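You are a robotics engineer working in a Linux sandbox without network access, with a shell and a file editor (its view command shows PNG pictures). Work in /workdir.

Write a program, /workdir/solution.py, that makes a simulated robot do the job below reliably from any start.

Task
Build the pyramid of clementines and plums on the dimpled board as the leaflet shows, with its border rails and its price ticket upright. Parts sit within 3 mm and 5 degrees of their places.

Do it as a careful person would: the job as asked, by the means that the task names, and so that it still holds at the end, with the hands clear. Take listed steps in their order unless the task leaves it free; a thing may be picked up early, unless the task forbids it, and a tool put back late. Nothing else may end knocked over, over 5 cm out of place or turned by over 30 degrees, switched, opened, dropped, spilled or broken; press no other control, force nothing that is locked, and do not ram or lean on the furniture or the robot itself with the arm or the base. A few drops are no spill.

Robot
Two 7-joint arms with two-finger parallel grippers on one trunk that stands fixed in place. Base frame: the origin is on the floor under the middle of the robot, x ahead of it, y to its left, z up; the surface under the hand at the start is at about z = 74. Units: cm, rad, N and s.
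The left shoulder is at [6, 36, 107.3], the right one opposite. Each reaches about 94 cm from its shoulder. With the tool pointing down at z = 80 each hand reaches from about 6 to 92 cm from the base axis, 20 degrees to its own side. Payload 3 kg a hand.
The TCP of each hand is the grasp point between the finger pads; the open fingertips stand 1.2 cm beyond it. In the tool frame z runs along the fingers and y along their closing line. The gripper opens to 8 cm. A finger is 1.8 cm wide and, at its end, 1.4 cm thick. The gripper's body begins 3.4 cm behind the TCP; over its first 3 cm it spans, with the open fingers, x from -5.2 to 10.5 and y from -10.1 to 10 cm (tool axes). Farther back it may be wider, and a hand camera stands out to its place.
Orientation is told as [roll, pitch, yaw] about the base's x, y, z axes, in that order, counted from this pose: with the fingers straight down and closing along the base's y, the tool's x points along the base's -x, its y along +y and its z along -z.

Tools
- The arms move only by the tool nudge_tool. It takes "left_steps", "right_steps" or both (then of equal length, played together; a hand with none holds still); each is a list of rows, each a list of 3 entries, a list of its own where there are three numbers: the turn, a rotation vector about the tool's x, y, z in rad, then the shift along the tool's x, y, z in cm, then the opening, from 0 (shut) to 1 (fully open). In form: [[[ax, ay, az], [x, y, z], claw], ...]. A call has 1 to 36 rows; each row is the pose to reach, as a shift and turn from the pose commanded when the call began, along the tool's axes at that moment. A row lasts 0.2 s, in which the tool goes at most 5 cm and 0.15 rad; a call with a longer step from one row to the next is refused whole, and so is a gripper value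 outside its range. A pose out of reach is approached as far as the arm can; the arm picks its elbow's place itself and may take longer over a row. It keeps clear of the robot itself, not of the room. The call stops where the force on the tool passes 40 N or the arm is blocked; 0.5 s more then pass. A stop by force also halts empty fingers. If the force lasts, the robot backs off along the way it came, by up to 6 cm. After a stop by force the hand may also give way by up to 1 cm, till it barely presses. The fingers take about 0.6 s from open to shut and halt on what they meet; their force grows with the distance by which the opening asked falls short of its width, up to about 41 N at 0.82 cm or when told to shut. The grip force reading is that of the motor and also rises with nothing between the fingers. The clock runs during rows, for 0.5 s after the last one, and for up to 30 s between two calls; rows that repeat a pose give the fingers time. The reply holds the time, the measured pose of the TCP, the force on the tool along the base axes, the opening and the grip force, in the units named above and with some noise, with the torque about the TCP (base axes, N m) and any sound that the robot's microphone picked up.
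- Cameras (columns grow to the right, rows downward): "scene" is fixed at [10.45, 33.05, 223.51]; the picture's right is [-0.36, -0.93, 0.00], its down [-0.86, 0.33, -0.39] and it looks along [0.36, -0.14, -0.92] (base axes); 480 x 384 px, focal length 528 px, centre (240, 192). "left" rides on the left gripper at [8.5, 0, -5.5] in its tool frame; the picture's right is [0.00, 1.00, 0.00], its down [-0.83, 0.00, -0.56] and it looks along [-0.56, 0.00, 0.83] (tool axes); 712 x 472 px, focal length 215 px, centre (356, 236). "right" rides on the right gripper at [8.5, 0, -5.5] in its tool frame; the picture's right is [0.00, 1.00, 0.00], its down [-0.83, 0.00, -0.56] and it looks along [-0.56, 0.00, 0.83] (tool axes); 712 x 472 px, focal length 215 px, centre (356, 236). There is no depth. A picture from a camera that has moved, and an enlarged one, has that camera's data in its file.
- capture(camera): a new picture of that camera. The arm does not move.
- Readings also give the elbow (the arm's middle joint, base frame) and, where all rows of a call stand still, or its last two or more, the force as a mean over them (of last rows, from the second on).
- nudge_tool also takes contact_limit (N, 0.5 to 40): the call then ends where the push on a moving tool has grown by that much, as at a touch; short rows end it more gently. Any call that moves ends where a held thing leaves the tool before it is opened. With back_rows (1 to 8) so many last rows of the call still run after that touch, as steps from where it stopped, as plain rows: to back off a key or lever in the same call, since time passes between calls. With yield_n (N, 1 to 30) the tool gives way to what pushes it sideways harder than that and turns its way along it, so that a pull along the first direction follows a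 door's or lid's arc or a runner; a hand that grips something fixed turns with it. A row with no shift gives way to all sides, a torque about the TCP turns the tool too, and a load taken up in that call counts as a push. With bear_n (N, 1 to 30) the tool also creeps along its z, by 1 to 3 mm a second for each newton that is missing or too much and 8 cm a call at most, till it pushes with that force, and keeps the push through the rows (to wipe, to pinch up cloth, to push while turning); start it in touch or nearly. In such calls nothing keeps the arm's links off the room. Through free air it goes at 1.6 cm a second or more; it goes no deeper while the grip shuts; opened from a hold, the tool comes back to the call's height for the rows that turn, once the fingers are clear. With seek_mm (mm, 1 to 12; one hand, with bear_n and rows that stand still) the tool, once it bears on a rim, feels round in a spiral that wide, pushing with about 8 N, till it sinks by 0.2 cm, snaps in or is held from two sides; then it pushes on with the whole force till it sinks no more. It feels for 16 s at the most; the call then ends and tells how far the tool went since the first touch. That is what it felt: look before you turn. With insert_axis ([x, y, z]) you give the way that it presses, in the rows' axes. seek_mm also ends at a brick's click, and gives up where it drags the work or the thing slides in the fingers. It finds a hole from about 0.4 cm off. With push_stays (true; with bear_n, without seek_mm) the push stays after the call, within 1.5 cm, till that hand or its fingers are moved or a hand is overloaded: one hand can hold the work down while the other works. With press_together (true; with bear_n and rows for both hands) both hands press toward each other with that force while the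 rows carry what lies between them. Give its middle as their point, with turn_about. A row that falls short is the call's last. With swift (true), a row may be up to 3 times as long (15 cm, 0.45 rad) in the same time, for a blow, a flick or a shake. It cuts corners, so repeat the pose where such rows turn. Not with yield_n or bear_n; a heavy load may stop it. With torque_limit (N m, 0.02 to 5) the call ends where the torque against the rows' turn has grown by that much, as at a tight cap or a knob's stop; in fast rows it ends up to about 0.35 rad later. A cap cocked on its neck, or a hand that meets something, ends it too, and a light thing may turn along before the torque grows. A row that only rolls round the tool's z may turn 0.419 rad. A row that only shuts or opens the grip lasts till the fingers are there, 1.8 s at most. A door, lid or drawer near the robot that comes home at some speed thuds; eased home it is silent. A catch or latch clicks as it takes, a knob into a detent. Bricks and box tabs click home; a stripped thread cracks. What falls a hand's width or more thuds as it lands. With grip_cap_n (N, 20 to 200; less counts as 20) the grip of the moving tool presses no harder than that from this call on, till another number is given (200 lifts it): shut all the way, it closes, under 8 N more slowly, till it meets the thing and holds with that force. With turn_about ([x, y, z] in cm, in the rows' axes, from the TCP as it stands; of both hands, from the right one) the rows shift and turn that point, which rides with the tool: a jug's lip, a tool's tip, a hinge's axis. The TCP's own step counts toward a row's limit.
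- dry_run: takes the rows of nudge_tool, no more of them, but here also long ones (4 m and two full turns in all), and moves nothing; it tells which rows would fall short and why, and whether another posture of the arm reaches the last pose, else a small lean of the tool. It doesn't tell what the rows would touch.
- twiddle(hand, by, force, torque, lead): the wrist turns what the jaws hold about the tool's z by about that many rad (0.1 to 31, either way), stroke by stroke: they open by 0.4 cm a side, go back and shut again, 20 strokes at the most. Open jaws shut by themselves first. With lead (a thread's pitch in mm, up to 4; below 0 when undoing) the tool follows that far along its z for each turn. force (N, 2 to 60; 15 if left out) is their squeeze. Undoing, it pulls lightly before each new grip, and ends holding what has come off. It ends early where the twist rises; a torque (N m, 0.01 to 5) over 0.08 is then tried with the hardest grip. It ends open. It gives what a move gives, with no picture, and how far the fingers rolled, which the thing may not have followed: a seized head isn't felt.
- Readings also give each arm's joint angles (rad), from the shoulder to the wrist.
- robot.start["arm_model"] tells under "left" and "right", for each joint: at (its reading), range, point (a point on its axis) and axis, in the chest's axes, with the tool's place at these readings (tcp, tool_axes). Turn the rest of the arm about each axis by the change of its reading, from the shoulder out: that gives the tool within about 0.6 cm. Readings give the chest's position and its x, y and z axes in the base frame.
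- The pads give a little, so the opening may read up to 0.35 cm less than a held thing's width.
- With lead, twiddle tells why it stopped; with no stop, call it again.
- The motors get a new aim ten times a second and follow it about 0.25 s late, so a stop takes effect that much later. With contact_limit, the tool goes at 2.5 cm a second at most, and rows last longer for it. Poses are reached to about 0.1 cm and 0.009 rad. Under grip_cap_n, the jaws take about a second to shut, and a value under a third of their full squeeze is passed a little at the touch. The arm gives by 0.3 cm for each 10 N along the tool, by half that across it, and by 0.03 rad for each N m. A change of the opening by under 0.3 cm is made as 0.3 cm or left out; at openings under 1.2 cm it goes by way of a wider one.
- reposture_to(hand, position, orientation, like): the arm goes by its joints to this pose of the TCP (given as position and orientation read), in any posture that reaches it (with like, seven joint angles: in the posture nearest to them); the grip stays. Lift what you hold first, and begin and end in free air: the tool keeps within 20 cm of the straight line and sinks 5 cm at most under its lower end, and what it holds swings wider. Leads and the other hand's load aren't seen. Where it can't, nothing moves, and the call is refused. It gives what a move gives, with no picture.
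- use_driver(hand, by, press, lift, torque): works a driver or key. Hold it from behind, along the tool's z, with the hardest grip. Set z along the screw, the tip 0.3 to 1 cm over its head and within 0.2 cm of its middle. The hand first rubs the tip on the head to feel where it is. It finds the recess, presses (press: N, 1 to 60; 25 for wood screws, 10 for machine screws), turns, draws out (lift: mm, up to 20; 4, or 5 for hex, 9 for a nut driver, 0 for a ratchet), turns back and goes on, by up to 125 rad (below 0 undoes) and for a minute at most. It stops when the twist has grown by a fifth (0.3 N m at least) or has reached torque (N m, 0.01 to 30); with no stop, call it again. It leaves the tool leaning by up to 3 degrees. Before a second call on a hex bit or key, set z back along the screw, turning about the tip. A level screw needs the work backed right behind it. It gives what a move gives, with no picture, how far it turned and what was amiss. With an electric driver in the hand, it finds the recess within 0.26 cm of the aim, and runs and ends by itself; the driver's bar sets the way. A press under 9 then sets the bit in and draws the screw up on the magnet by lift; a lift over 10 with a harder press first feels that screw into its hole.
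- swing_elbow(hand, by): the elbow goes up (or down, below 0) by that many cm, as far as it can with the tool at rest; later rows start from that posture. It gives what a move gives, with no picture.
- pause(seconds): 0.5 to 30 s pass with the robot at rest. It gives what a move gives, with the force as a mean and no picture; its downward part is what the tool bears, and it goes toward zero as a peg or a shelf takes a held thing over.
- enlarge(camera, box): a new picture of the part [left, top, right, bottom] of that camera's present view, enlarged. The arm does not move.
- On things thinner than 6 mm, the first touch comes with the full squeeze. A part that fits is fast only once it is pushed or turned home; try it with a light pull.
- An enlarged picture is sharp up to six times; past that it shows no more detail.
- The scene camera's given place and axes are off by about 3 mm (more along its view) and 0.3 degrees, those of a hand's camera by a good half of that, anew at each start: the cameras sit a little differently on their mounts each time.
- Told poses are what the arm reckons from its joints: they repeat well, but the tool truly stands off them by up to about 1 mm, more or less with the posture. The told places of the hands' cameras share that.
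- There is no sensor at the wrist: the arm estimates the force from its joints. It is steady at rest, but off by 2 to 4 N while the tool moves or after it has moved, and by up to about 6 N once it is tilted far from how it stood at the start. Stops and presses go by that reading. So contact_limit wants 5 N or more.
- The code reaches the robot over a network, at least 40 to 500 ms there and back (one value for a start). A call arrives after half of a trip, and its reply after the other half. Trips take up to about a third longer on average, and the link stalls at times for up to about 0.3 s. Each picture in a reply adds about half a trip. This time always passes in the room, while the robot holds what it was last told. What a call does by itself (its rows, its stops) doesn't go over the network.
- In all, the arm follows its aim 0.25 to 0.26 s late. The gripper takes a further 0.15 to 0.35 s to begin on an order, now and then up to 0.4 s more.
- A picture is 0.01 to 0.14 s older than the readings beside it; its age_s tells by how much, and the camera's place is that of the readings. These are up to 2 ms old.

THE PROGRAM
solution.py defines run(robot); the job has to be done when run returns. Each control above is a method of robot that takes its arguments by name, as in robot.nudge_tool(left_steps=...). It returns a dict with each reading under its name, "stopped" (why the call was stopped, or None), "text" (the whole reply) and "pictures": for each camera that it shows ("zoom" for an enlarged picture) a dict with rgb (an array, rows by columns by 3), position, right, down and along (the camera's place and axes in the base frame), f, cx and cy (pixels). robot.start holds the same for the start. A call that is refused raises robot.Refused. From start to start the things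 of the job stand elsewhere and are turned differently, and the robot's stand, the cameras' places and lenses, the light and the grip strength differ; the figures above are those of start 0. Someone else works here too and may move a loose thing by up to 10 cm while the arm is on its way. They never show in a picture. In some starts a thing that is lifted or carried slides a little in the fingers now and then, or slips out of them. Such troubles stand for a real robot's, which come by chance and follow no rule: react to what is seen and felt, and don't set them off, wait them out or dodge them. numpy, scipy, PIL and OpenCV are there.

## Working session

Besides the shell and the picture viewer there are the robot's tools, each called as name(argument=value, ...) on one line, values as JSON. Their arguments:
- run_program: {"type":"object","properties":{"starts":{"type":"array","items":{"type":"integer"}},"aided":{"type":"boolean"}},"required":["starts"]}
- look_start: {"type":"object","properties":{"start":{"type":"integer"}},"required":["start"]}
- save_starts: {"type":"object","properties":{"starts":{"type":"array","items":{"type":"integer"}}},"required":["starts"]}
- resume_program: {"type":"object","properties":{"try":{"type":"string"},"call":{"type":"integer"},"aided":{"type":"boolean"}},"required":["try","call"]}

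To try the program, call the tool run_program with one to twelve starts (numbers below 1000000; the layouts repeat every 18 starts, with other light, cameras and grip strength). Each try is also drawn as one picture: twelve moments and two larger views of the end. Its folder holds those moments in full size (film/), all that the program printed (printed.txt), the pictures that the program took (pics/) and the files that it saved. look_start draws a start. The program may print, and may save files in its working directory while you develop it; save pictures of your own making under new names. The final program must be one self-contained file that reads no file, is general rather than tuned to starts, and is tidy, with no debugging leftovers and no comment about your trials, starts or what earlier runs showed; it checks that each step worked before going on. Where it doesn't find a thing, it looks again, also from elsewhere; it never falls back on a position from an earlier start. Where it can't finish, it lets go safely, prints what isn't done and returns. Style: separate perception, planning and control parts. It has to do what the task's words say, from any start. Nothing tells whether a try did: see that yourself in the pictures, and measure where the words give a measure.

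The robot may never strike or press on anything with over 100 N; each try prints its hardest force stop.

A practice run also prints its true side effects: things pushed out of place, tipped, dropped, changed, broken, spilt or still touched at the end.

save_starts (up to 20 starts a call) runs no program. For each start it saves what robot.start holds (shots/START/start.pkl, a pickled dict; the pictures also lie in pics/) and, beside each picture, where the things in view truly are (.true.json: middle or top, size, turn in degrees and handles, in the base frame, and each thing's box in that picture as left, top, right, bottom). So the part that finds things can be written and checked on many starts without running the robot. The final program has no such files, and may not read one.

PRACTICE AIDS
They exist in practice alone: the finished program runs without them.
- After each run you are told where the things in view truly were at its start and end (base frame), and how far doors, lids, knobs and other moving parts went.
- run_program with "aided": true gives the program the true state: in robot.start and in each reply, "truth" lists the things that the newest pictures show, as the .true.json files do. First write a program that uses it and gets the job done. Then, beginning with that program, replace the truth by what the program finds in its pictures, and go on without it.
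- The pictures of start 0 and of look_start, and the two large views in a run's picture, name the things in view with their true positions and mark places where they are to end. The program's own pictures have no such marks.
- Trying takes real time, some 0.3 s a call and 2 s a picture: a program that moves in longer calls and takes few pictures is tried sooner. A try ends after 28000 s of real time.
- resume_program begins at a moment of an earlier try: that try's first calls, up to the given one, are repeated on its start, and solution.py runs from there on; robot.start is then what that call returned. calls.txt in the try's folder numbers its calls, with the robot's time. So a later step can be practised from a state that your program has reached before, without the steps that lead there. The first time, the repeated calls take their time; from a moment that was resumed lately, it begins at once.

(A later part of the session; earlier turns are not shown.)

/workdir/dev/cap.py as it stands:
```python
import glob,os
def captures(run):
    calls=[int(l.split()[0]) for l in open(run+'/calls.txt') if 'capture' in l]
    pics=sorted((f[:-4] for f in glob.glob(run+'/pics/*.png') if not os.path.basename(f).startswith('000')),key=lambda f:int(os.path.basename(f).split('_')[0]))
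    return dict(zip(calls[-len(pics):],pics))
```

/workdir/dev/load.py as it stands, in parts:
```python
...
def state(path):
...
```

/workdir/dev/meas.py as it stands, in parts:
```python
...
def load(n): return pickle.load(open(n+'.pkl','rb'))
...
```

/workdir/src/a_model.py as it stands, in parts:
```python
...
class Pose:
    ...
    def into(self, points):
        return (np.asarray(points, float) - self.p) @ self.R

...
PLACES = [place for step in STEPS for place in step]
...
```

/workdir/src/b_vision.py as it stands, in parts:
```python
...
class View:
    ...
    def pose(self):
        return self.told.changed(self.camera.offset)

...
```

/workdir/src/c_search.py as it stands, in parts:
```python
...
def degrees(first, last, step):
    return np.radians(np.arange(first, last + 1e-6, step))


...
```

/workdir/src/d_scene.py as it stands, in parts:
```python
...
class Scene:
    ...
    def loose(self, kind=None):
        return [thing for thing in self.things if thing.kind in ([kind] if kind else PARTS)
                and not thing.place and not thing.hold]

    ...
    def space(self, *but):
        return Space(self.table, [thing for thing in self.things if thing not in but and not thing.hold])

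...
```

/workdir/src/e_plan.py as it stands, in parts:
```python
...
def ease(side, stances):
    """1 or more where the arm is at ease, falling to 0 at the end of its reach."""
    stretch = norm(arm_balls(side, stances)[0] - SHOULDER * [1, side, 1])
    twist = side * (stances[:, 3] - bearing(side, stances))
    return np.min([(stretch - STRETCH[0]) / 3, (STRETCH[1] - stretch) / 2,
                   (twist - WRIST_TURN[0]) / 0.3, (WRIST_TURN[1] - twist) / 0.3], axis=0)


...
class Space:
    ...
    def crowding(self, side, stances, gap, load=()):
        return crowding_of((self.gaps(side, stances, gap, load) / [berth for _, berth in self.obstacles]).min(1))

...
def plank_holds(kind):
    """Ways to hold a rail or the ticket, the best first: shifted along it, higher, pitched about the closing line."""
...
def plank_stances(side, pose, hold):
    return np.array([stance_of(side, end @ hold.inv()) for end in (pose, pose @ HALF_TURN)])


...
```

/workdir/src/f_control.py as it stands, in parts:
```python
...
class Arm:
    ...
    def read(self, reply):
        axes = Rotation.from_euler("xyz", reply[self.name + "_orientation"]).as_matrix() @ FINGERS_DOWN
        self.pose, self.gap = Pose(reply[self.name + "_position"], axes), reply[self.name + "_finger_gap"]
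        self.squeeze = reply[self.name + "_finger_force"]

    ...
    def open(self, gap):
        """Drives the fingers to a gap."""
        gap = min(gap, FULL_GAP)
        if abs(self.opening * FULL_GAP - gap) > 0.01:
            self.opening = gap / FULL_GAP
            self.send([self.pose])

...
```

```bash
cd /workdir && cat src/g_task.py
```

```text
# ======================================================================================================
# The task
# ======================================================================================================

MOST_SETBACKS, MOST_ROUNDS = 8, 70
AIMS = [(0, 0), (0, -0.08), (0, 0.08), (0.12, 0), (-0.12, 0), (0.1, -0.15), (-0.1, 0.15), (-0.1, -0.15), (0.1, 0.15)]


class Unable(Exception):
    """The job cannot be carried on."""


class Job:
    def __init__(self, robot):
        self.arms = [Arm(robot, side) for side in (1, -1)]
        self.scene = Scene()
        self.failed, self.vacated = [], []
        self.setbacks, self.pulled, self.swivelled, self.given_up_on = 0, 0.0, False, 0

    # ---- getting about -------------------------------------------------------------------------------

    def go(self, arm, stance):
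        """Goes to a stance by a free route, feeling its way where that runs close to the wall."""
        space = self.scene.space()
        load = [solid.placed(arm.load.hold) for solid in SOLIDS[arm.load.kind]] if arm.load else []
        route = space.route(arm.side, arm.stance, stance, arm.gap, load)
        if route is None:
            note("no route", arm.stance, stance)
            return False
        for goal in route:
            start = arm.stance
            if space.near_wall(arm.side, start, goal, arm.gap, load):
                if not arm.move([goal], contact_limit=1.5 * TOUCH_FORCE):
                    return False
            elif not arm.move([goal]):
                return False
        return True

    def park(self, arm):
        rest = np.array([36.0, 42.0 * arm.side, 108.0, 0, 0, 0])
        return arm.near(rest, 3, 0.3) or self.go(arm, rest)

    def travel(self, arm, stance):
        """Goes to a stance once the other arm is out of the way."""
        return all(self.park(other) for other in self.arms if other is not arm) and self.go(arm, stance)

    def bias(self, arm):
        return preference(arm.stance, self.failed)

    # ---- looking round -------------------------------------------------------------------------------

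    def view_of(self, point, height=20.0, yaw=0.0):
        """A view of a point of the table, from the nearest place above it where the hand is clear of the leaflet."""
        table, arm = self.scene.table.pose, next((arm for arm in self.arms if arm.load), self.arms[int(point[1] < 0)])
        x, y, _ = table.into(point)
        x = np.clip(x - 3, -TABLE_HALF[0], table.into(self.scene.leaflet.pose.p)[0] - 8)
        stance = np.array([*table.out((x, np.clip(y, -50, 50), height)), yaw, -0.2, 0])
        while ease(arm.side, stance[None])[0] < 1 and norm(stance[:2] - [40, 30 * arm.side]) > 2:
            stance[:2] += unit([40, 30 * arm.side] - stance[:2])
        self.travel(arm, stance)
        self.still_holds(arm)
        return arm.look()

    def overview(self):
        """A view of each half of the table."""
        views = []
        for arm in self.arms:
            x, y, _ = self.scene.table.pose.out((-6, 34 * arm.side, 0))
            self.go(arm, np.array([x, y, TABLE_Z + 33, 0, -0.25, 0]))
            views.append(arm.look())
        return views

    def survey(self):
        scene, views = self.scene, []
        for x, y, z in ((38, 28, 112), (32, 36, 118), (36, 22, 122)):
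            for arm in self.arms:
                arm.move([np.array([x, y * arm.side, z, 0, 0, 0.0])])
                views.append(arm.look())
            if scene.find_setting(views):
                break
        else:
            raise Unable("the table and the leaflet were not found")
        views += self.overview()
        self.search_board(scene.locate_board(views)[1].p)
        near = [view for arm in self.arms for view in self.calibrate(arm)]
        scene.refine_setting(views + near)
        scene.discover(views)
        note("survey", scene.table.pose.p, scene.leaflet.pose.p, scene.board.pose.p, np.degrees(scene.board.pose.yaw), "missing", scene.missing())

    def calibrate(self, arm):
        """Looks at the board with the hand turned three ways, which tells how its camera sits."""
        views = []
        for yaw in np.radians((45, -30, -105)):
            x, y, _ = self.scene.board.pose.p
            self.travel(arm, np.array([x - 2, y + 3 * arm.side, TABLE_Z + 17, arm.side * yaw, 0, 0]))
            views.append(arm.look())
        calibrate(arm.camera, self.scene.board, views, self.scene.things)
        note("calibrated", arm.camera.offset[:3], np.degrees(arm.camera.offset[3:]), self.scene.board.pose.p)
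        return views

    def search_board(self, around=None):
        """Looks for the board from high enough to see all of it; it may have been moved."""
        around = self.scene.board.pose.p if around is None else around
        for x, y, height in ((0, 0, 22), (-4, 12, 20), (-4, -12, 20), (-6, 0, 28), (0, 30, 26), (0, -30, 26)):
            if self.scene.find_board(self.view_of(around + [x, y, 0], height)):
                return
        raise Unable("the board was not found")

    def search(self):
        """Looks for the missing parts: where one was last seen, on the board, and then all over the table."""
        scene = self.scene
        points = [scene.board.pose.p] + [scene.table.pose.out((x, y, 0)) for x, y in (
            (-12, 25), (12, 30), (12, 50), (-12, 48), (-12, -25), (12, -30), (12, -50), (-12, -48), (-20, 0))]
        if scene.last_seen is not None:
            points = [scene.last_seen] + sorted(points, key=lambda point: norm(point - scene.last_seen))
        for point in points:
            view = self.view_of(point)
            if norm((point - scene.board.pose.p)[:2]) < 12 and scene.track_board(view):
                scene.inspect([view])
            scene.track_loose(view)
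            scene.discover([view])
            if not scene.missing():
                break
        self.given_up_on = scene.missing()

    def inspect(self):
        """Checks from both sides that all that was placed is still there."""
        board = self.scene.board.pose.p
        views = [self.view_of(board + Y * aside - X * 4, 19) for aside in (8, -8)]
        if not all([self.scene.track_board(view) for view in views]):
            self.search_board()
        self.scene.inspect(views)

    # ---- taking a part -------------------------------------------------------------------------------

    def choose(self, things, target):
        """The one of the things that is easiest to bring to the target, the arm for it, and the move that takes it."""
        options = []
        for thing in sorted(things, key=lambda thing: norm(thing.pose.p - target.p)):
            for arm in sorted(self.arms, key=lambda arm: -arm.side * (thing.pose.p[1] + target.p[1] / 2)):
                move = plan_take(self.scene.space(thing), arm.side, thing, target, self.bias(arm))
                if move:
                    options.append((move.cost, thing, arm, move))
                    break
            if options and options[-1][0] < 1.5:
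                break
        return min(options, key=lambda option: option[0])[1:] if options else None

    def enter(self, arm, move):
        """Brings the open hand to the gate of a move."""
        if not arm.near(move.gate, 2.5, 0.4) and not self.travel(arm, move.way[0]):
            return False
        arm.open(move.gap)
        if len(move.way) > 1:
            return arm.creep(move.gate, 1.5 * TOUCH_FORCE) < 0.5
        return arm.near(move.gate, 0.2, 0.02) or arm.move([move.gate])

    def leave(self, arm, move):
        for stance in move.way[::-1]:
            if not (arm.creep(stance, 2 * TOUCH_FORCE) < 1.0 if len(move.way) > 1 else arm.move([stance])):
                return

    def grip(self, arm, kind, move):
        """Goes from the gate down to a part and shuts the fingers on it; if that fails, opens them and goes back."""
        if arm.creep(move.stance) < 0.35 and arm.shut(kind):
            note("  gripped", arm.gap, arm.squeeze, arm.pose.p - move.stance[:3])
            return True
        note("  grip failed", arm.gap, arm.pose.p - move.stance[:3])
        self.failed.append(move.stance)
        arm.open(move.gap)
        self.leave(arm, move)
        return False

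    def finds(self, arm, thing):
        """Brings the thing's pose up to date from the hand's view, and tells whether it is still about there."""
        if thing.place:
            return self.scene.track_board(arm.look())
        self.scene.track_loose(arm.look(), thing, max(0.7 - 0.1 * self.setbacks, 0.4))
        return thing in self.scene.things

    def seize(self, arm, thing, move, replan):
        """Looks at the thing from close by, in case it is not quite where it was, and grips it.  replan gives a new
        move from the last one.  Returns the move that has gripped it."""
        for _ in range(3):
            note(" seize", thing.kind, show(move))
            if not self.enter(arm, move):
                self.failed.append(move.stance)
                return None
            last, move = move, self.finds(arm, thing) and replan(move)
            if move and arm.near(move.gate, 1.2, 0.15):
                return move if self.enter(arm, move) and self.grip(arm, thing.kind, move) else None
            if len(last.way) > 1:
                self.leave(arm, last)
            if not move:
                break
        return None

    def take(self, arm, thing, target, move):
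        """Lifts a part that is to go to the target."""
        scene = self.scene
        move = self.seize(arm, thing, move, lambda last: plan_take(scene.space(thing), arm.side, thing, target, self.bias(arm), last))
        if not move:
            return False
        if thing.kind in RAILS and not scene.on_board(thing):
            self.vacated.append(thing.pose)
        arm.load, thing.hold = thing, move.hold.shifted(-Y * move.hold.p[1])
        if thing.kind in FRUITS and norm(move.stance[4:]) > 0.1:
            arm.move([moved(arm.stance, 0.6 * Z)])
        self.leave(arm, move)
        return self.still_holds(arm)

    def drag(self, arm, move, end):
        """Draws what the fingers have gripped over the table, lets go and rises.  Returns the hand's motion."""
        start = arm.pose
        arm.creep(end, 2.5 * TOUCH_FORCE)
        motion = arm.pose @ start.inv()
        arm.open(min(move.gap, arm.gap + 2.0))
        arm.move([moved(arm.stance, Z * APPROACH)])
        return motion

    def still_holds(self, arm):
        if arm.load and not arm.holds(arm.load.kind):
            arm.load.pose = arm.pose @ arm.load.hold
            self.scene.forget(arm.load)
            arm.load = None
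            arm.wait(2.0)
        return bool(arm.load)

    # ---- putting a part down -------------------------------------------------------------------------

    def line_up(self, arm, goal):
        """Holds the part right above a pose on the board, as the camera sees both.  Returns the move that puts it there."""
        scene, thing, seen = self.scene, arm.load, False
        for _ in range(6):
            move = plan_put(scene.space(), arm.side, thing.kind, thing.hold, scene.board.pose @ goal, preference(arm.stance))
            if not move or seen and arm.near(move.gate, *((1.0, 0.05) if thing.kind in FRUITS else (0.25, 0.01))):
                return move
            note(" put", goal.p, show(move))
            arrived = arm.move([move.gate]) if arm.near(move.gate, 1.0, 0.1) else self.travel(arm, move.gate)
            if not self.still_holds(arm):
                return None
            if arrived:
                view = arm.look()
                seen = scene.track_held(thing, view) or thing.kind in FRUITS
                if not scene.track_board(view):
                    seen = False
                    self.search_board()
                    if not arm.load:
                        return None
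        return None

    def lower(self, arm, move, place):
        """Lowers the part from the gate, and tells whether it has gone into its place."""
        thing = arm.load
        arm.move([moved(move.gate, -0.3 * Z)])
        short = arm.creep(move.stance, speed=CREEP_SPEED / (1 if thing.kind in FRUITS else 2))
        if short > 0.15: note("  lowered", arm.pose.p - move.stance[:3])
        if not self.still_holds(arm) or short > 0.4:
            return False
        if thing.kind in FRUITS:
            return True
        view = arm.look()
        if not (self.scene.track_held(thing, view) and self.scene.track_board(view)):
            return False
        distance, angle = place.miss(self.scene.board, thing.pose)
        note("  seated", ((self.scene.board.pose @ place.pose).inv() @ thing.pose).p, np.degrees(angle))
        return distance < 0.6 and angle < np.radians(3)

    def let_go(self, arm, gap):
        arm.load.pose, arm.load.hold, arm.load = arm.pose @ arm.load.hold, None, None
        arm.open(gap)
        arm.move([drawn_back(arm.stance, APPROACH)])

    def put(self, arm, place):
        """Puts the held part in its place, and looks whether it stays there.  It may still be held if that fails."""
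        scene, thing = self.scene, arm.load
        for aside in AIMS[:2] if thing.kind in FRUITS else AIMS:
            move = self.line_up(arm, place.pose @ Pose((*aside, 0)))
            if not move:
                return False
            if self.lower(arm, move, place):
                break
            if not arm.load:
                return False
            arm.move([moved(arm.stance, Z * (move.gate[2] - arm.pose.p[2]))])
            if not self.still_holds(arm):
                return False
        else:
            return False
        self.let_go(arm, move.gap)
        scene.seat(thing, place)
        view = arm.look()
        scene.track_board(view)
        if not scene.sits(place, [view], thing):
            scene.forget(thing)
        return thing in scene.things

    def set_down(self, arm, poses):
        """Puts the held part down at the first of the poses that can be reached; failing that, right below the hand."""
        thing = arm.load
        for pose in poses:
            move = plan_put(self.scene.space(), arm.side, thing.kind, thing.hold, pose, preference(arm.stance))
            if move and self.travel(arm, move.gate):
                goal = move.stance
                break
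            if not self.still_holds(arm):
                return
        else:
            goal = moved(arm.stance, Z * (TABLE_Z + FINGER_TIP - arm.pose.p[2]))
        arm.creep(goal)
        if self.still_holds(arm):
            self.let_go(arm, WIDTH[thing.kind] + 1.0)

    def free_spots(self, thing, *also):
        """Poses for a part at the spots that rails were taken from, where it has room for the fingers."""
        others = [other for other in self.scene.things if other is not thing] + list(also)
        spots = [Pose(spot.p + Z * FRUIT_R * (thing.kind in FRUITS), spot.R) for spot in self.vacated[::-1]]
        return [spot for spot in spots if all(Thing(thing.kind, spot).gap_to(other) > 2.0 for other in others)]

    # ---- building ------------------------------------------------------------------------------------

    def make_room(self):
        """The hand is too wide to work close to the leaflet, so the board is drawn a little away from it by its
        nearest rail.  Tells whether anything had to be done."""
        scene = self.scene
        pull = plan_pull(scene.table, scene.leaflet, scene.board, scene.empty(PLACES), LONGEST_PULL - self.pulled)
        handles = [rail for rail in scene.placed() if rail.kind in RAILS and (rail.pose.p - scene.board.pose.p) @ unit(pull) > 7]
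        if not handles:
            return False
        note("pull", pull)
        after = Thing("board", scene.board.pose.shifted(pull))
        for thing in scene.loose():
            spots = self.free_spots(thing, after)
            if spots and thing.gap_to(after) < min(0.6 if thing.kind in FRUITS else 2.2, thing.gap_to(scene.board) - 0.3):
                choice = self.choose([thing], spots[0])
                if choice and self.take(choice[1], thing, spots[0], choice[2]):
                    self.set_down(choice[1], spots)
                return True
        self.draw_board(handles[0], pull)
        return True

    def draw_board(self, rail, pull):
        scene = self.scene
        choice = self.choose([rail], rail.pose)
        if not choice:
            return
        _, arm, move = choice
        move = self.seize(arm, rail, move, lambda _: plan_take(scene.space(rail), arm.side, rail, rail.pose, self.bias(arm)))
        if move:
            shift = (self.drag(arm, move, moved(arm.stance, pull)).out(rail.pose.p) - rail.pose.p) * [1, 1, 0]
            self.pulled += norm(shift)
            scene.move_board(scene.board.pose.shifted(shift))
        if not scene.track_board(arm.look()):
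            self.search_board()

    def swivel(self, ticket):
        """Gets the ticket's holder a little way off the wall.  Tells whether there was a way to try that."""
        scene = self.scene
        holder = next(thing for thing in scene.things if thing.kind == "holder")

        def plan(arm):
            return plan_swivel(scene.space(ticket, holder), arm.side, ticket, holder, self.bias(arm))

        arm = self.arms[int(ticket.pose.p[1] < 0)]
        move = plan(arm)
        if not move:
            return False
        move = self.seize(arm, ticket, move, lambda _: plan(arm))
        if move:
            self.swivelled = True
            self.drag(arm, move, move.end)
            end = arm.pose @ move.hold
            carry(ticket, [holder], Pose.level(*end.p[:2], ticket.pose.p[2], ticket.pose.yaw + wrap(end.yaw - ticket.pose.yaw, np.pi)))
            self.finds(arm, ticket)
        return True

    def next_place(self):
        """The nearest empty place of the first step that is not complete."""
        for step in STEPS:
            if self.scene.empty(step):
                return min(self.scene.empty(step), key=lambda place: self.scene.board.pose.out(place.pose.p)[0])
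        return None

    def fill(self, place):
        """Brings a part to a place.  One that has come to lie on the board is taken before any other."""
        scene, target = self.scene, self.scene.board.pose @ place.pose
        things = scene.loose(place.kind)
        choice = self.choose([thing for thing in things if scene.on_board(thing)], target) or self.choose(things, target)
        if place.kind == "ticket" and things and not self.swivelled and (not choice or choice[2].cost > 6) and self.swivel(things[0]):
            return False
        if not choice:
            raise Unable("no %s %s" % (place.kind, "can be taken" if things else "was found"))
        thing, arm, move = choice
        if not self.take(arm, thing, target, move):
            return False
        origin = thing.pose
        if self.put(arm, place):
            return True
        if arm.load:
            self.failed.append(move.stance)
            self.set_down(arm, [origin] + self.free_spots(thing))
            self.inspect()
        return False

    def build(self):
        scene = self.scene
        for _ in range(MOST_ROUNDS):
            checkpoint(self)
            place = self.next_place()
            if scene.missing() > self.given_up_on or place and not scene.loose(place.kind):
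                self.search()
                place = self.next_place()
            if not place:
                self.inspect()
                if not self.next_place():
                    return
            elif self.setbacks < 5 and self.make_room() or not self.fill(place):
                self.setbacks += 1
                if self.setbacks > MOST_SETBACKS:
                    raise Unable("the %s could not be put in its place" % place.kind)
            else:
                self.setbacks, self.failed = 0, []
        raise Unable("parts keep leaving their places")

    def finish(self):
        """Lets go of anything that is still held, and takes the hands away."""
        for arm in self.arms:
            if arm.load:
                self.set_down(arm, self.free_spots(arm.load))
            if self.scene.leaflet and self.park(arm):
                arm.open(FULL_GAP)


def run(robot):
    job = Job(robot)
    try:
        if not restore(job):
            job.survey()
        job.build()
        print("The pyramid is built.")
    except (Unable, robot.Refused) as reason:
        print("Not finished: %s.  Still to be placed: %s." % (reason, ", ".join(place.kind for place in job.scene.empty(PLACES))))
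    job.finish()
```

```bash
cd /workdir && cat dev/hooks.py dev/load.py dev/show.py dev/build.py dev/sub.py; ls runs | tail -30; nproc; free -g
```

```text
# ---- development hooks ----
import pickle as _pk, os as _os
np.set_printoptions(precision=2, suppress=True, linewidth=250)
_S = {"t": 0.0, "n": 0}
RESTORE = None
def note(*a):
    print("[%d %.0f]" % (_S["n"], _S["t"]), *[round(float(x), 2) if isinstance(x, (float, np.floating)) else x for x in a])
def show(m):
    return "%s yaw %d lean %s gap %.1f hold %s cost %.2f" % (m.stance[:3], np.degrees(m.stance[3]), np.degrees(m.stance[4:]).round(), m.gap, m.hold.p, m.cost)
def trace(arm, reply, goal):
    _S["t"] = reply["t"]
    extra = [l for l in reply["text"].split("\n") if any(w in l for w in ("reach", "ound", "heard"))]
    if reply["stopped"] or extra:
        note("   !", arm.name, (reply["stopped"] or "").replace("the force on the tool ", "").split("hand): ")[-1][:60], [e[:160] for e in extra], "off", arm.pose.p - goal.p, "F", reply[arm.name+"_contact_force"], "gap", arm.gap)
_M = {1: [], -1: []}
def mounts(arm, view):
    m = CAMERA_MOUNT.inv() @ arm.pose.inv() @ view.told
    _M[arm.side].append([*(arm.pose.inv() @ view.told).p, *np.degrees(rotation_vector(m.R))])
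def checkpoint(job):
    T = job.scene.things
    d = dict(table=(job.scene.table.pose.p, job.scene.table.pose.R), cams=[(a.camera.offset, a.camera.balance) for a in job.arms],
             things=[(t.kind, t.pose.p, t.pose.R, PLACES.index(t.place) if t.place else None) for t in T], n=_S["n"], t=_S["t"],
             vac=[(v.p, v.R) for v in job.vacated], pulled=job.pulled, last=job.scene.last_seen)
    _pk.dump(d, open("state_%03d.pkl" % _S["n"], "wb"))
    note("== placed", len(job.scene.placed()), "setbacks", job.setbacks, "missing", job.scene.missing())
def restore(job):
    if not RESTORE:
        return False
    d = _pk.loads(RESTORE); s = job.scene
    _S["n"] = d["n"]
    s.table = Thing("table", Pose(*d["table"])); s.things = []
    for k, p, R, pl in d["things"]:
        t = Thing(k, Pose(p, R)); t.place = None if pl is None else PLACES[pl]; s.things.append(t)
    s.leaflet = [t for t in s.things if t.kind == "leaflet"][0]; s.board = [t for t in s.things if t.kind == "board"][0]
    job.vacated = [Pose(*v) for v in d.get("vac", [])]; job.pulled = d.get("pulled", 0); s.last_seen = d.get("last")
    for a, (o, b) in zip(job.arms, d["cams"]):
        a.camera.offset, a.camera.balance = o, b
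        a.opening = a.gap / 8
    return True
class _Counted:
    def __init__(s, r): s.r = r; s.start = r.start; s.Refused = r.Refused
    def __getattr__(s, k):
        f = getattr(s.r, k)
        def g(**kw):
            _S["n"] += 1
            return f(**kw)
        return g
_run = run
def run(robot):
    import sys
    out = sys.stdout; sys.stdout = open("log.txt", "w", buffering=1)
    try:
        _run(_Counted(robot))
        for k in _M:
            if _M[k]: print("mount", np.median(_M[k], 0), np.std(_M[k], 0))
    finally:
        sys.stdout.close(); sys.stdout = out
        L = open("log.txt").read().split("\n")
        print("\n".join([l[:90] for l in L if any(w in l for w in ("lost", "no route"))][:3] + [l[:100] for l in L if l.startswith(("Not", "The"))]))

    print("SUMMARY", _S["n"], "calls", round(_S["t"]), "s")
_look, _init = Arm.look, Job.__init__
_J = []
def _job_init(self, robot):
    _init(self, robot); _J.append(self)
def _dump_look(arm):
    view = _look(arm); s = _J[-1].scene
    if s.board:
        d = dict(table=(s.table.pose.p, s.table.pose.R), cams=[(a.camera.offset, a.camera.balance) for a in _J[-1].arms], n=_S["n"], arm=arm.name, gap=arm.gap,
                 things=[(t.kind, t.pose.p, t.pose.R, PLACES.index(t.place) if t.place else None) for t in s.things],
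                 holds=[t.hold and (t.hold.p, t.hold.R) for t in s.things])
        with open("looks.pkl", "ab") as f: _pk.dump(d, f)
    return view
Arm.look, Job.__init__ = _dump_look, _job_init
import pickle,glob,numpy as np
np.set_printoptions(precision=2,suppress=True,linewidth=200)
src=''.join(open(f).read() for f in sorted(glob.glob('/workdir/src/*.py')))
def note(*a): print(*a)
exec(compile(src,'solution','exec'),globals())
from PIL import Image
_View=View
def View(d,cam,gap): return _View(d,cam,told_pose(d)@CAMERA_MOUNT.inv(),gap)
def survey(i):
    D=pickle.load(open(glob.glob(f'/workdir/runs/*_start{i}/survey.pkl')[0],'rb'))
    cams={'L':Camera(),'R':Camera()}
    V={k:View(D[k],cams[k[0]],8.0) for k in D}
    for k in V: V[k].rgb=D[k]['rgb']
    T={(t['name'],tuple(t['centre'])):t for k in D for t in D[k]['truth']}
    import json
    for c in ['scene','left','right']:
        for t in json.load(open(f'/workdir/shots/{i}/pics/000_{c}.true.json'))['things']: T[(t['name'],tuple(t['centre']))]=t
    return V,cams,list(T.values())
def draw(view,things,scale=2,box=None,reach=0.2):
    im=cv2.resize(view.rgb,None,fx=scale,fy=scale,interpolation=cv2.INTER_CUBIC)
    for t in things:
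        s=Sighting(t,view,things,reach)
        if not s.count: continue
        px=view.project(s.points);m=s.misses(Pose(),view.pose)
        for p,w,e in zip(px,s.weights,m):
            c=(0,255,0) if w>.5 and abs(e)<.9 else (255,0,0)
            q=np.round((p+.5)*scale-.5).astype(int); im[q[1]:q[1]+1+(scale>1),q[0]:q[0]+1+(scale>1)]=c
    return im[::-1,::-1]
import json
def pic(path,cam,gap=8.0):
    d=json.load(open(path+'.json')); d['rgb']=np.array(Image.open(path+'.png').convert('RGB'))
    v=View(d,cam,gap); v.rgb=d['rgb']; return v
def state(path):
    d=pickle.load(open(path,'rb')); s=Scene(); s.table=Thing("table",Pose(*d["table"]))
    for k,p,R,pl in d["things"]:
        t=Thing(k,Pose(p,R)); t.place=None if pl is None else PLACES[pl]; s.things.append(t)
    s.leaflet=[t for t in s.things if t.kind=="leaflet"][0]; s.board=[t for t in s.things if t.kind=="board"][0]
    cams={}
    for n,(o,b) in zip(('left','right'),d['cams']):
        cams[n]=Camera(); cams[n].offset,cams[n].balance=o,b
    return s,cams
def look(run,n):
    import sys; sys.path.insert(0,'/workdir/dev')
    from cap import captures
    run='/workdir/runs/'+run; f=open(run+'/looks.pkl','rb')
    while True:
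        d=pickle.load(f)
        if d['n']>=n: break
    pickle.dump(d,open('/tmp/_s.pkl','wb')); s,cams=state('/tmp/_s.pkl')
    for t,h in zip(s.things,d['holds']): t.hold=h and Pose(*h)
    return s,pic(captures(run)[d['n']],cams[d['arm']],d['gap'])
import sys; sys.path.insert(0,'/workdir/dev')
from cap import captures
from PIL import Image, ImageDraw
run=sys.argv[1]; C=captures('/workdir/runs/'+run)
ims=[]
for n in sys.argv[2:]:
    k=min(C,key=lambda c:abs(c-int(n))); im=Image.open(C[k]+'.png').convert('RGB').rotate(180); ImageDraw.Draw(im).text((5,5),str(k),fill=(255,255,0)); ims.append(im)
cols=min(len(ims),2); W=Image.new('RGB',(712*cols,472*((len(ims)+1)//2)))
for i,im in enumerate(ims): W.paste(im,(712*(i%2),472*(i//2)))
W.save('/tmp/a.png')
import glob,sys
src=''.join(open(f).read() for f in sorted(glob.glob('/workdir/src/*.py')))+open('/workdir/dev/hooks.py').read()
for a in sys.argv[1:]:
    src+= '\nRESTORE=%r\n'%open(a,'rb').read() if a.endswith('.pkl') else '\n'+open(a).read()
compile(src,'s','exec'); open('/workdir/solution.py','w').write(src)
def sub(f,a,b,n=1):
    f='/workdir/src/'+f
    s=open(f).read(); assert s.count(a)>=1,(f,a); assert n==0 or s.count(a)==n,(f,a,s.count(a)); open(f,'w').write(s.replace(a,b))
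def cut(f,a,b,new):
    f='/workdir/src/'+f
    s=open(f).read(); i=s.index(a); j=len(s) if b is None else s.index(b,i); open(f,'w').write(s[:i]+new+s[j:])
009_start2
010_start0
011_start0
011_start2
012_start2
013_start2
014_start2
015_start0
015_start12
015_start17
015_start3
015_start5
015_start9
016_start0
017_start9
018_start9
019_start0
019_start3
020_start0
021_start0
022_start0
023_start0
024_start19
024_start20
024_start22
024_start24
024_start25
024_start26
024_start28
024_start29
2
               total        used        free      shared  buff/cache   available
Mem:               3           0           3           0           0           3
Swap:              0           0           0
```

```bash
cd /workdir && tail -30 runs/024_start19/log.txt | cut -c1-260; ls runs/024_start19 | head -50
```

```text
[234 544]  seize clementine [56.55 69.57 76.98] yaw 75 lean [0. 0.] gap 7.2 hold [0.  0.  0.5] cost 0.45
[240 560]   gripped 4.67 15.0 [-0.04 -0.04  0.02]
[241 562]  put [ 5.6  -5.6   4.31] [66.39 10.09 80.13] yaw 45 lean [ 11. -11.] gap 5.6 hold [0.  0.  0.5] cost 2.09
[250 582] == placed 13 setbacks 0 missing 0
[250 582]  seize plum [76.08 -7.9  77.55] yaw 14 lean [24.  0.] gap 7.2 hold [0.  0.  0.5] cost 1.11
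[257 596]   gripped 4.58 6.4 [ 0.02  0.04 -0.03]
[259 599]  put [-2.8   2.8   7.27] [57.93 18.32 81.86] yaw 0 lean [0. 0.] gap 5.6 hold [0.  0.  0.5] cost 0.36
[261 604]   board 0.74 [ 0.03 -0.1  -0.03] -0.1
[266 612]   board 0.75 [ 0.04  0.02 -0.02] 0.01
[266 612] == placed 14 setbacks 0 missing 0
[266 612]  seize plum [ 66.27 -31.49  77.13] yaw 0 lean [0. 0.] gap 7.2 hold [0.  0.  0.5] cost 0.00
[273 633]   gripped 4.62 9.7 [-0.01 -0.04  0.01]
[274 635]  put [-2.8  -2.8   7.27] [58.09 12.65 81.81] yaw 90 lean [0. 0.] gap 5.6 hold [0.  0.  0.5] cost 0.49
[282 650]   sits plum 1.0 0.96 0.29 0.0
[282 650] == placed 15 setbacks 0 missing 0
[282 650]  seize plum [ 86.82 -29.17  77.16] yaw 14 lean [12.  0.] gap 7.2 hold [0.  0.  0.5] cost 0.89
[289 668]   gripped 4.58 7.8 [0.   0.01 0.02]
[291 671]  put [2.8  2.8  7.27] [63.29 18.34 81.84] yaw 0 lean [16.  0.] gap 5.6 hold [0.  0.  0.5] cost 0.75
[295 680]   board 0.82 [ 0.04  0.02 -0.08] 0.03
[300 689]   board 0.76 [-0.07  0.   -0.  ] -0.01
[300 689] == placed 16 setbacks 0 missing 0
[300 689]  seize plum [ 88.25 -15.84  76.83] yaw 12 lean [23.  5.] gap 7.9 hold [-0.02  0.01  0.53] cost 2.76
[308 710]   gripped 4.53 7.2 [-0.01  0.02  0.05]
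[311 719]  put [ 2.8  -2.8   7.27] [63.45 12.75 82.41] yaw 45 lean [0. 0.] gap 5.6 hold [-0.02  0.    0.53] cost 1.01
[318 733] == placed 17 setbacks 0 missing 0
[318 733]  seize clementine [86.12 59.28 76.78] yaw 39 lean [16. 11.] gap 7.9 hold [-0.   -0.33  0.6 ] cost 2.67
[328 765]   gripped 4.67 15.1 [-0.04 -0.03 -0.04]
[331 773]  put [ 0.    0.   10.22] [60.66 15.52 84.89] yaw 0 lean [0. 0.] gap 5.6 hold [-0.    0.    0.59] cost 0.40
[339 792] == placed 18 setbacks 0 missing 0
Not finished: no ticket can be taken.  Still to be placed: ticket.
calls.txt
film
film.png
log.txt
looks.pkl
pics
printed.txt
solution.py
state_025.pkl
state_052.pkl
state_063.pkl
state_080.pkl
state_095.pkl
state_111.pkl
state_127.pkl
state_142.pkl
state_156.pkl
state_171.pkl
state_186.pkl
state_204.pkl
state_219.pkl
state_234.pkl
state_250.pkl
state_266.pkl
state_282.pkl
state_300.pkl
state_318.pkl
state_339.pkl
```

```bash
cd /workdir && cat > /tmp/t.py <<'E'
exec(open('/workdir/dev/load.py').read())
s,c=state('/workdir/runs/024_start19/state_339.pkl')
for t in s.things:
    if t.kind in('ticket','holder','board','leaflet'): print(t.kind,t.pose.p,np.degrees(t.pose.yaw), s.table.pose.into(t.pose.p))
print(s.table.pose.p,np.degrees(s.table.pose.yaw))
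tk=s.loose('ticket')[0]; target=s.board.pose@PLACES[-1].pose
print(target.p)
sp=s.space(tk)
for side in (1,-1):
    for hold,price in plank_holds('ticket')[:8]:
        a=plank_stances(side,tk.pose,hold); b=plank_stances(side,target,hold)
        print(side,price,'take',np.degrees(a[:,3]),ease(side,a),sp.crowding(side,a,1.1),'put',np.degrees(b[:,3]),ease(side,b),sp.crowding(side,b,1.4))
E
python3 /tmp/t.py
```

```text
leaflet [78.42 28.36 74.  ] -0.15083323044653565 [ 8.55 12.53  0.  ]
board [60.81 15.49 73.91] 0.7658455918978092 [-9.02 -0.39 -0.09]
ticket [83.51 49.4  74.6 ] 99.03578597421154 [13.59 33.58  0.6 ]
holder [83.51 49.4  74.  ] 99.03578597421154 [13.59 33.58  0.  ]
[69.83 15.86 74.  ] -0.15121591889205427
[60.98  2.69 76.31]
1 0.0 take [ 99.04 -80.96] [0.38 0.38] [180.45 180.45] put [   0.77 -179.23] [4.36 2.85] [0.08 0.08]
1 0.3 take [ 99.04 -80.96] [0.37 0.38] [147.36 190.72] put [   0.77 -179.23] [4.4  2.88] [0.08 0.08]
1 0.6 take [ 99.04 -80.96] [0.38 0.37] [190.72 147.36] put [   0.77 -179.23] [4.33 2.82] [0.08 0.08]
1 0.8333333333333334 take [ 99.04 -80.96] [0.34 0.29] [202.89 107.32] put [   0.77 -179.23] [4.36 2.85] [0.65 0.65]
1 0.8333333333333334 take [ 99.04 -80.96] [0.29 0.34] [107.32 202.89] put [   0.77 -179.23] [4.36 2.85] [0.65 0.65]
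1 1.1333333333333333 take [ 99.04 -80.96] [0.35 0.32] [192.47 159.17] put [   0.77 -179.23] [4.4  2.88] [0.28 0.28]
1 1.1333333333333333 take [ 99.04 -80.96] [0.25 0.32] [ 52.86 213.44] put [   0.77 -179.23] [4.4  2.88] [0.05 0.05]
1 1.4333333333333333 take [ 99.04 -80.96] [0.32 0.25] [213.44  75.66] put [   0.77 -179.23] [4.33 2.82] [0.05 0.05]
-1 0.0 take [ 99.04 -80.96] [-17.89 -17.89] [180.45 180.45] put [  0.77 180.77] [4.23 2.99] [0.08 0.08]
-1 0.3 take [ 99.04 -80.96] [-18.27 -17.52] [147.36 190.72] put [  0.77 180.77] [4.26 3.02] [0.08 0.08]
-1 0.6 take [ 99.04 -80.96] [-17.52 -18.27] [190.72 147.36] put [  0.77 180.77] [4.19 2.96] [0.08 0.08]
-1 0.8333333333333334 take [ 99.04 -80.96] [-16.86 -19.04] [202.89 107.32] put [  0.77 180.77] [4.23 2.99] [0.65 0.65]
-1 0.8333333333333334 take [ 99.04 -80.96] [-19.04 -16.86] [107.32 202.89] put [  0.77 180.77] [4.23 2.99] [0.65 0.65]
-1 1.1333333333333333 take [ 99.04 -80.96] [-17.23 -18.66] [192.47 159.17] put [  0.77 180.77] [4.26 3.02] [0.28 0.28]
-1 1.1333333333333333 take [ 99.04 -80.96] [-19.43 -16.5 ] [ 52.86 213.44] put [  0.77 180.77] [4.14 3.02] [0.05 0.05]
-1 1.4333333333333333 take [ 99.04 -80.96] [-16.5  -19.43] [213.44  75.66] put [  0.77 180.77] [4.19 2.96] [0.05 0.05]
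```

View /workdir/runs/024_start19/film.png

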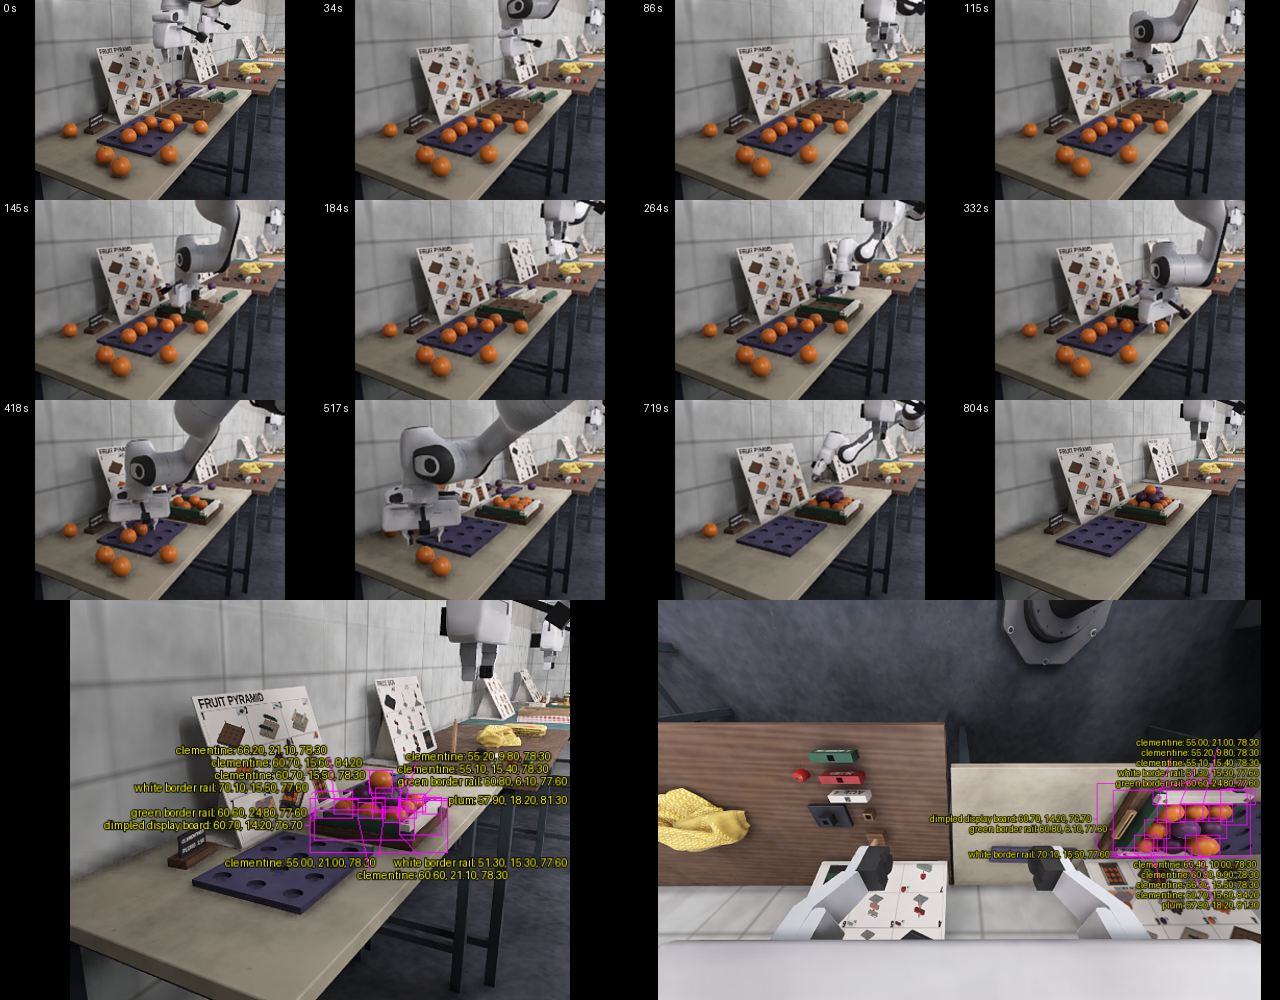

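```bash
cd /workdir && awk -F'[][ ]' '$2>=45 && $2<=106' runs/024_start20/log.txt | cut -c1-200; echo; grep -h "left the tool" runs/0*/log.txt | cut -c1-150 | head -20; grep -l "left the tool" runs/0*/log.txt
```

```text
[50 134]   gripped 1.93 42.3 [0.01 0.05 0.04]
[54 139] == placed 1 setbacks 1 missing 0
[54 139]  seize green rail [ 38.81 -14.32  76.8 ] yaw 90 lean [ 0. -0.] gap 2.7 hold [1.8 0.  2.8] cost 2.63
[58 153]   loose green rail 0.81 True [ 0.17 -0.74 -0.  ]
[61 161]   gripped 1.93 41.8 [-0.05 -0.02  0.01]
[62 162]  put [0.  9.4 2.2] [60.55  9.54 79.03] yaw 88 lean [0. 0.] gap 2.7 hold [1.8 0.  2.8] cost 0.01
[65 169]   held 0.91 [ 0.04 -0.01 -0.12] [ 0.   -0.14  0.34]
[65 169]  put [0.  9.4 2.2] [60.7   9.29 79.1 ] yaw 87 lean [-0. -0.] gap 2.7 hold [ 1.76 -0.01  2.92] cost 0.00
[67 170]   held 0.91 [ 0.01 -0.01  0.05] [ 0.   -0.03 -0.04]
[69 177]    ! right changed by as much as was asked; the commanded pose now lies [] off [0.03 0.16 0.94] F [-0.3, 0.3, -0.3] gap 1.93
[70 177]   lowered [0.01 0.06 1.03]
[71 180]  put [0.   9.32 2.2 ] [60.58  9.28 79.07] yaw 87 lean [-0. -0.] gap 2.7 hold [ 1.75 -0.02  2.87] cost 0.00
[73 182]   held 0.96 [0.48 0.01 0.08] [-0.   12.38  0.11]
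[73 182]  put [0.   9.32 2.2 ] [60.56  8.19 79.21] yaw 87 lean [ 0. 12.] gap 2.7 hold [ 1.27 -0.01  2.79] cost 0.23
[75 184]   held 0.96 [ 0.01  0.   -0.04] [-0.    0.06  0.11]
[75 184]  put [0.   9.32 2.2 ] [60.56  8.12 79.24] yaw 87 lean [ 0. 12.] gap 2.7 hold [ 1.27 -0.01  2.83] cost 0.00
[77 185]   held 0.78 [-0.17  0.01  0.01] [-0.   -0.11 -0.11]
[79 192]    ! right changed by as much as was asked; the commanded pose now lies [] off [-0.01  0.09  0.91] F [-0.6, 1.7, 2.9] gap 1.93
[80 192]   lowered [0.   0.07 0.94]
[81 195]  put [0.   9.48 2.2 ] [60.73  8.31 79.23] yaw 87 lean [ 0. 12.] gap 2.7 hold [ 1.43 -0.    2.78] cost 0.00
[83 196]   held 0.7 [-0.47  0.01  0.24] [-0.04 13.36 -0.36]
[83 196]  put [0.   9.48 2.2 ] [60.75  8.1  79.22] yaw 88 lean [ 1. 26.] gap 2.7 hold [1.84 0.   2.45] cost 3.14
[85 200]   held 0.73 [-1.22  0.09 -0.36] [-0.03  9.31 -0.42]
[85 200]   board 0.0 [-0.  0.  0.] -0.0
[87 206]   guesses [0.19, 0.14, 0.1]
[87 206]   find board 0.2 [73.87 37.85 74.  ] -75.93
[89 210]   guesses [0.96, 0.18, 0.18]
[89 210]   find board 0.96 [51.26  7.85 74.  ] -91.7
[92 220]    ! right changed by as much as was asked; the commanded pose now lies [] off [-0.07 -0.01  1.03] F [-0.5, 0.6, 3.9] gap 1.93
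[101 246] == placed 1 setbacks 2 missing 0
[101 246]  seize green rail [ 38.9  -11.36  77.45] yaw 90 lean [ 0. -1.] gap 2.7 hold [5.5  0.   2.45] cost 4.06
[104 254]   loose green rail 0.38 True [ 0.05  1.   -0.01]
[104 254] lost green rail [ 39.03 -15.89  75.06]
[104 254] found [('green rail', [39.3, -21.7, 74.0])]
[104 254] == placed 1 setbacks 3 missing 0
[104 254]  seize green rail [ 39.15 -16.2   76.8 ] yaw 91 lean [-0. -0.] gap 2.7 hold [5.5 0.  2.8] cost 7.19
[106 259]   loose green rail 0.96 True [-0.01  0.05 -0.  ]

[109 245]    ! left the held thing left the tool; the commanded pose is now the  [] off [ 0.    0.01 -0.04] F [-0.1, 0.0, -0.1] gap 4.52
[129 276]    ! left the held thing left the tool; the commanded pose is now the  [] off [ 0.   -0.01  0.01] F [-0.5, -0.7, -0.4] gap 4.52
[148 308]    ! left the held thing left the tool; the commanded pose is now the  [] off [ 0.01  0.   -0.01] F [-0.4, -0.1, 1.4] gap 4.84
[114 246]    ! left the held thing left the tool; the commanded pose is now the  [] off [ 0.02  0.03 -0.02] F [1.3, -1.3, -0.9] gap 4.78
[329 630]    ! right the held thing left the tool; the commanded pose is now the  [] off [-0.01  0.01  0.  ] F [-0.8, 0.1, 0.3] gap 4.76
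[370 711]    ! left the held thing left the tool; the commanded pose is now the  [] off [ 0.   -0.01  0.  ] F [-1.0, -1.0, 0.5] gap 4.52
[61 175]    ! right the held thing left the tool; the commanded pose is now the  [] off [0.03 0.04 0.03] F [-0.1, -0.9, 1.2] gap 0.0
[125 300]    ! right the held thing left the tool; the commanded pose is now the  [] off [ 0.02 -0.01  0.  ] F [0.4, 0.0, 1.1] gap 0.0
[77 214]    ! right the held thing left the tool; the commanded pose is now the  [] off [-0.    0.08 -0.14] F [-0.4, 0.2, -1.7] gap 0.0
runs/019_start0/log.txt
runs/019_start3/log.txt
runs/024_start19/log.txt
runs/024_start20/log.txt
runs/024_start29/log.txt
```

```bash
cd /workdir && awk -F'[][ ]' '$2>=262 && $2<=290' runs/024_start25/log.txt | cut -c1-200 | head -40; echo; awk -F'[][ ]' '$2>=322' runs/024_start28/log.txt | cut -c1-200 | head -40
```

```text
[262 534] == placed 14 setbacks 0 missing 0
[262 534]  seize plum [ 72.44 -28.76  76.93] yaw -14 lean [0. 0.] gap 7.2 hold [0.  0.  0.5] cost 1.21
[269 552]   gripped 4.58 15.7 [ 0.   -0.05 -0.01]
[270 553]  put [-2.8  -2.8   7.27] [43.6   0.5  81.87] yaw 85 lean [0. 0.] gap 5.6 hold [0.  0.  0.5] cost 0.51
[270 553] no route [ 72.35 -28.83  81.37  -0.26  -0.     0.  ] [43.6   0.5  86.37  1.49  0.    0.  ]
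[270 553]  put [-2.8  -2.8   7.27] [43.6   0.5  81.87] yaw 85 lean [0. 0.] gap 5.6 hold [0.  0.  0.5] cost 0.51
[270 553] no route [ 72.35 -28.83  81.37  -0.26  -0.     0.  ] [43.6   0.5  86.37  1.49  0.    0.  ]
[270 553]  put [-2.8  -2.8   7.27] [43.6   0.5  81.87] yaw 85 lean [0. 0.] gap 5.6 hold [0.  0.  0.5] cost 0.51
[270 553] no route [ 72.35 -28.83  81.37  -0.26  -0.     0.  ] [43.6   0.5  86.37  1.49  0.    0.  ]
[270 553]  put [-2.8  -2.8   7.27] [43.6   0.5  81.87] yaw 85 lean [0. 0.] gap 5.6 hold [0.  0.  0.5] cost 0.51
[270 553] no route [ 72.35 -28.83  81.37  -0.26  -0.     0.  ] [43.6   0.5  86.37  1.49  0.    0.  ]
[270 553]  put [-2.8  -2.8   7.27] [43.6   0.5  81.87] yaw 85 lean [0. 0.] gap 5.6 hold [0.  0.  0.5] cost 0.51
[270 553] no route [ 72.35 -28.83  81.37  -0.26  -0.     0.  ] [43.6   0.5  86.37  1.49  0.    0.  ]
[270 553]  put [-2.8  -2.8   7.27] [43.6   0.5  81.87] yaw 85 lean [0. 0.] gap 5.6 hold [0.  0.  0.5] cost 0.51
[270 553] no route [ 72.35 -28.83  81.37  -0.26  -0.     0.  ] [43.6   0.5  86.37  1.49  0.    0.  ]
[281 589]   sits white rail 0.94 0.98 0.36 0.18
[281 589]   sits white rail 0.95 0.97 0.27 0.6
[281 589] == placed 14 setbacks 1 missing 0
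[281 589]  seize plum [ 48.33 -47.86  76.88] yaw 0 lean [0. 0.] gap 7.2 hold [0.  0.  0.5] cost 0.22
[286 602]   gripped 4.59 10.5 [ 0.01  0.05 -0.04]
[287 604]  put [-2.8  -2.8   7.27] [43.62  0.5  81.84] yaw 85 lean [0. 0.] gap 5.6 hold [0.  0.  0.5] cost 0.48

[325 677] == placed 18 setbacks 0 missing 0
[325 677]  seize ticket [69.84 43.74 79.3 ] yaw 78 lean [-0.  0.] gap 2.3 hold [0.  0.  4.7] cost 0.83
[329 686]   loose ticket 0.88 True [ 0.01  0.02 -0.  ]
[331 691]   gripped 0.34 24.2 [-0.04  0.03 -0.04]
[332 693]  put [  0.  -12.8   2.4] [38.62  7.98 81.08] yaw -89 lean [0. 0.] gap 1.4 hold [0.  0.  4.7] cost 0.63
[336 703]   held 0.64 [-0.11  0.04  0.  ] [-0.11 -0.09 -0.03]
[339 708]   held 1.0 [-0.16 -0.03  0.06] [-0.05  0.52  0.23]
[339 708]   seated [-0.11  0.02  0.12] 0.47
[342 711]   sits ticket 0.98 0.7 0.07 6.05
[342 711] lost ticket [38.65  7.98 76.38]
[342 711] == placed 18 setbacks 1 missing 1
[344 716] found []
[344 716]   sits ticket 0.31 0.17 0.03 0.38
[346 719]   board 0.74 [-0.02  0.05  0.01] 0.24
[346 719] found []
[346 719]   sits ticket 0.54 0.27 0.04 0.31
[351 734]   board 0.8 [ 0.04 -0.18  0.02] 0.17
[351 734]   sits white rail 0.96 0.98 0.09 0.34
[351 734]   sits ticket 0.49 0.77 0.03 0.87
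The pyramid is built.
```

```bash
cd /workdir && python3 dev/show.py 024_start28 339 342 346 351 && cat runs/024_start28/printed.txt | tail -30 | cut -c1-250; sed -n 330,352p runs/024_start28/calls.txt | cut -c1-200
```

```text
[342 711] lost ticket [38.65  7.98 76.38]
The pyramid is built.
SUMMARY 354 calls 743 s
330 690.1 s nudge_tool
331 691.2 s nudge_tool
332 692.6 s nudge_tool
333 697.2 s nudge_tool
334 701.3 s nudge_tool
335 702.9 s nudge_tool
336 703.0 s capture
337 704.3 s nudge_tool
338 708.1 s nudge_tool
339 708.1 s capture
340 709.5 s nudge_tool
341 710.8 s nudge_tool
342 710.9 s capture
343 715.6 s nudge_tool
344 715.7 s capture
345 718.7 s nudge_tool
346 718.8 s capture
347 723.1 s nudge_tool
348 723.2 s capture
349 727.6 s nudge_tool
350 733.6 s nudge_tool
351 733.6 s capture
352 736.2 s nudge_tool
```

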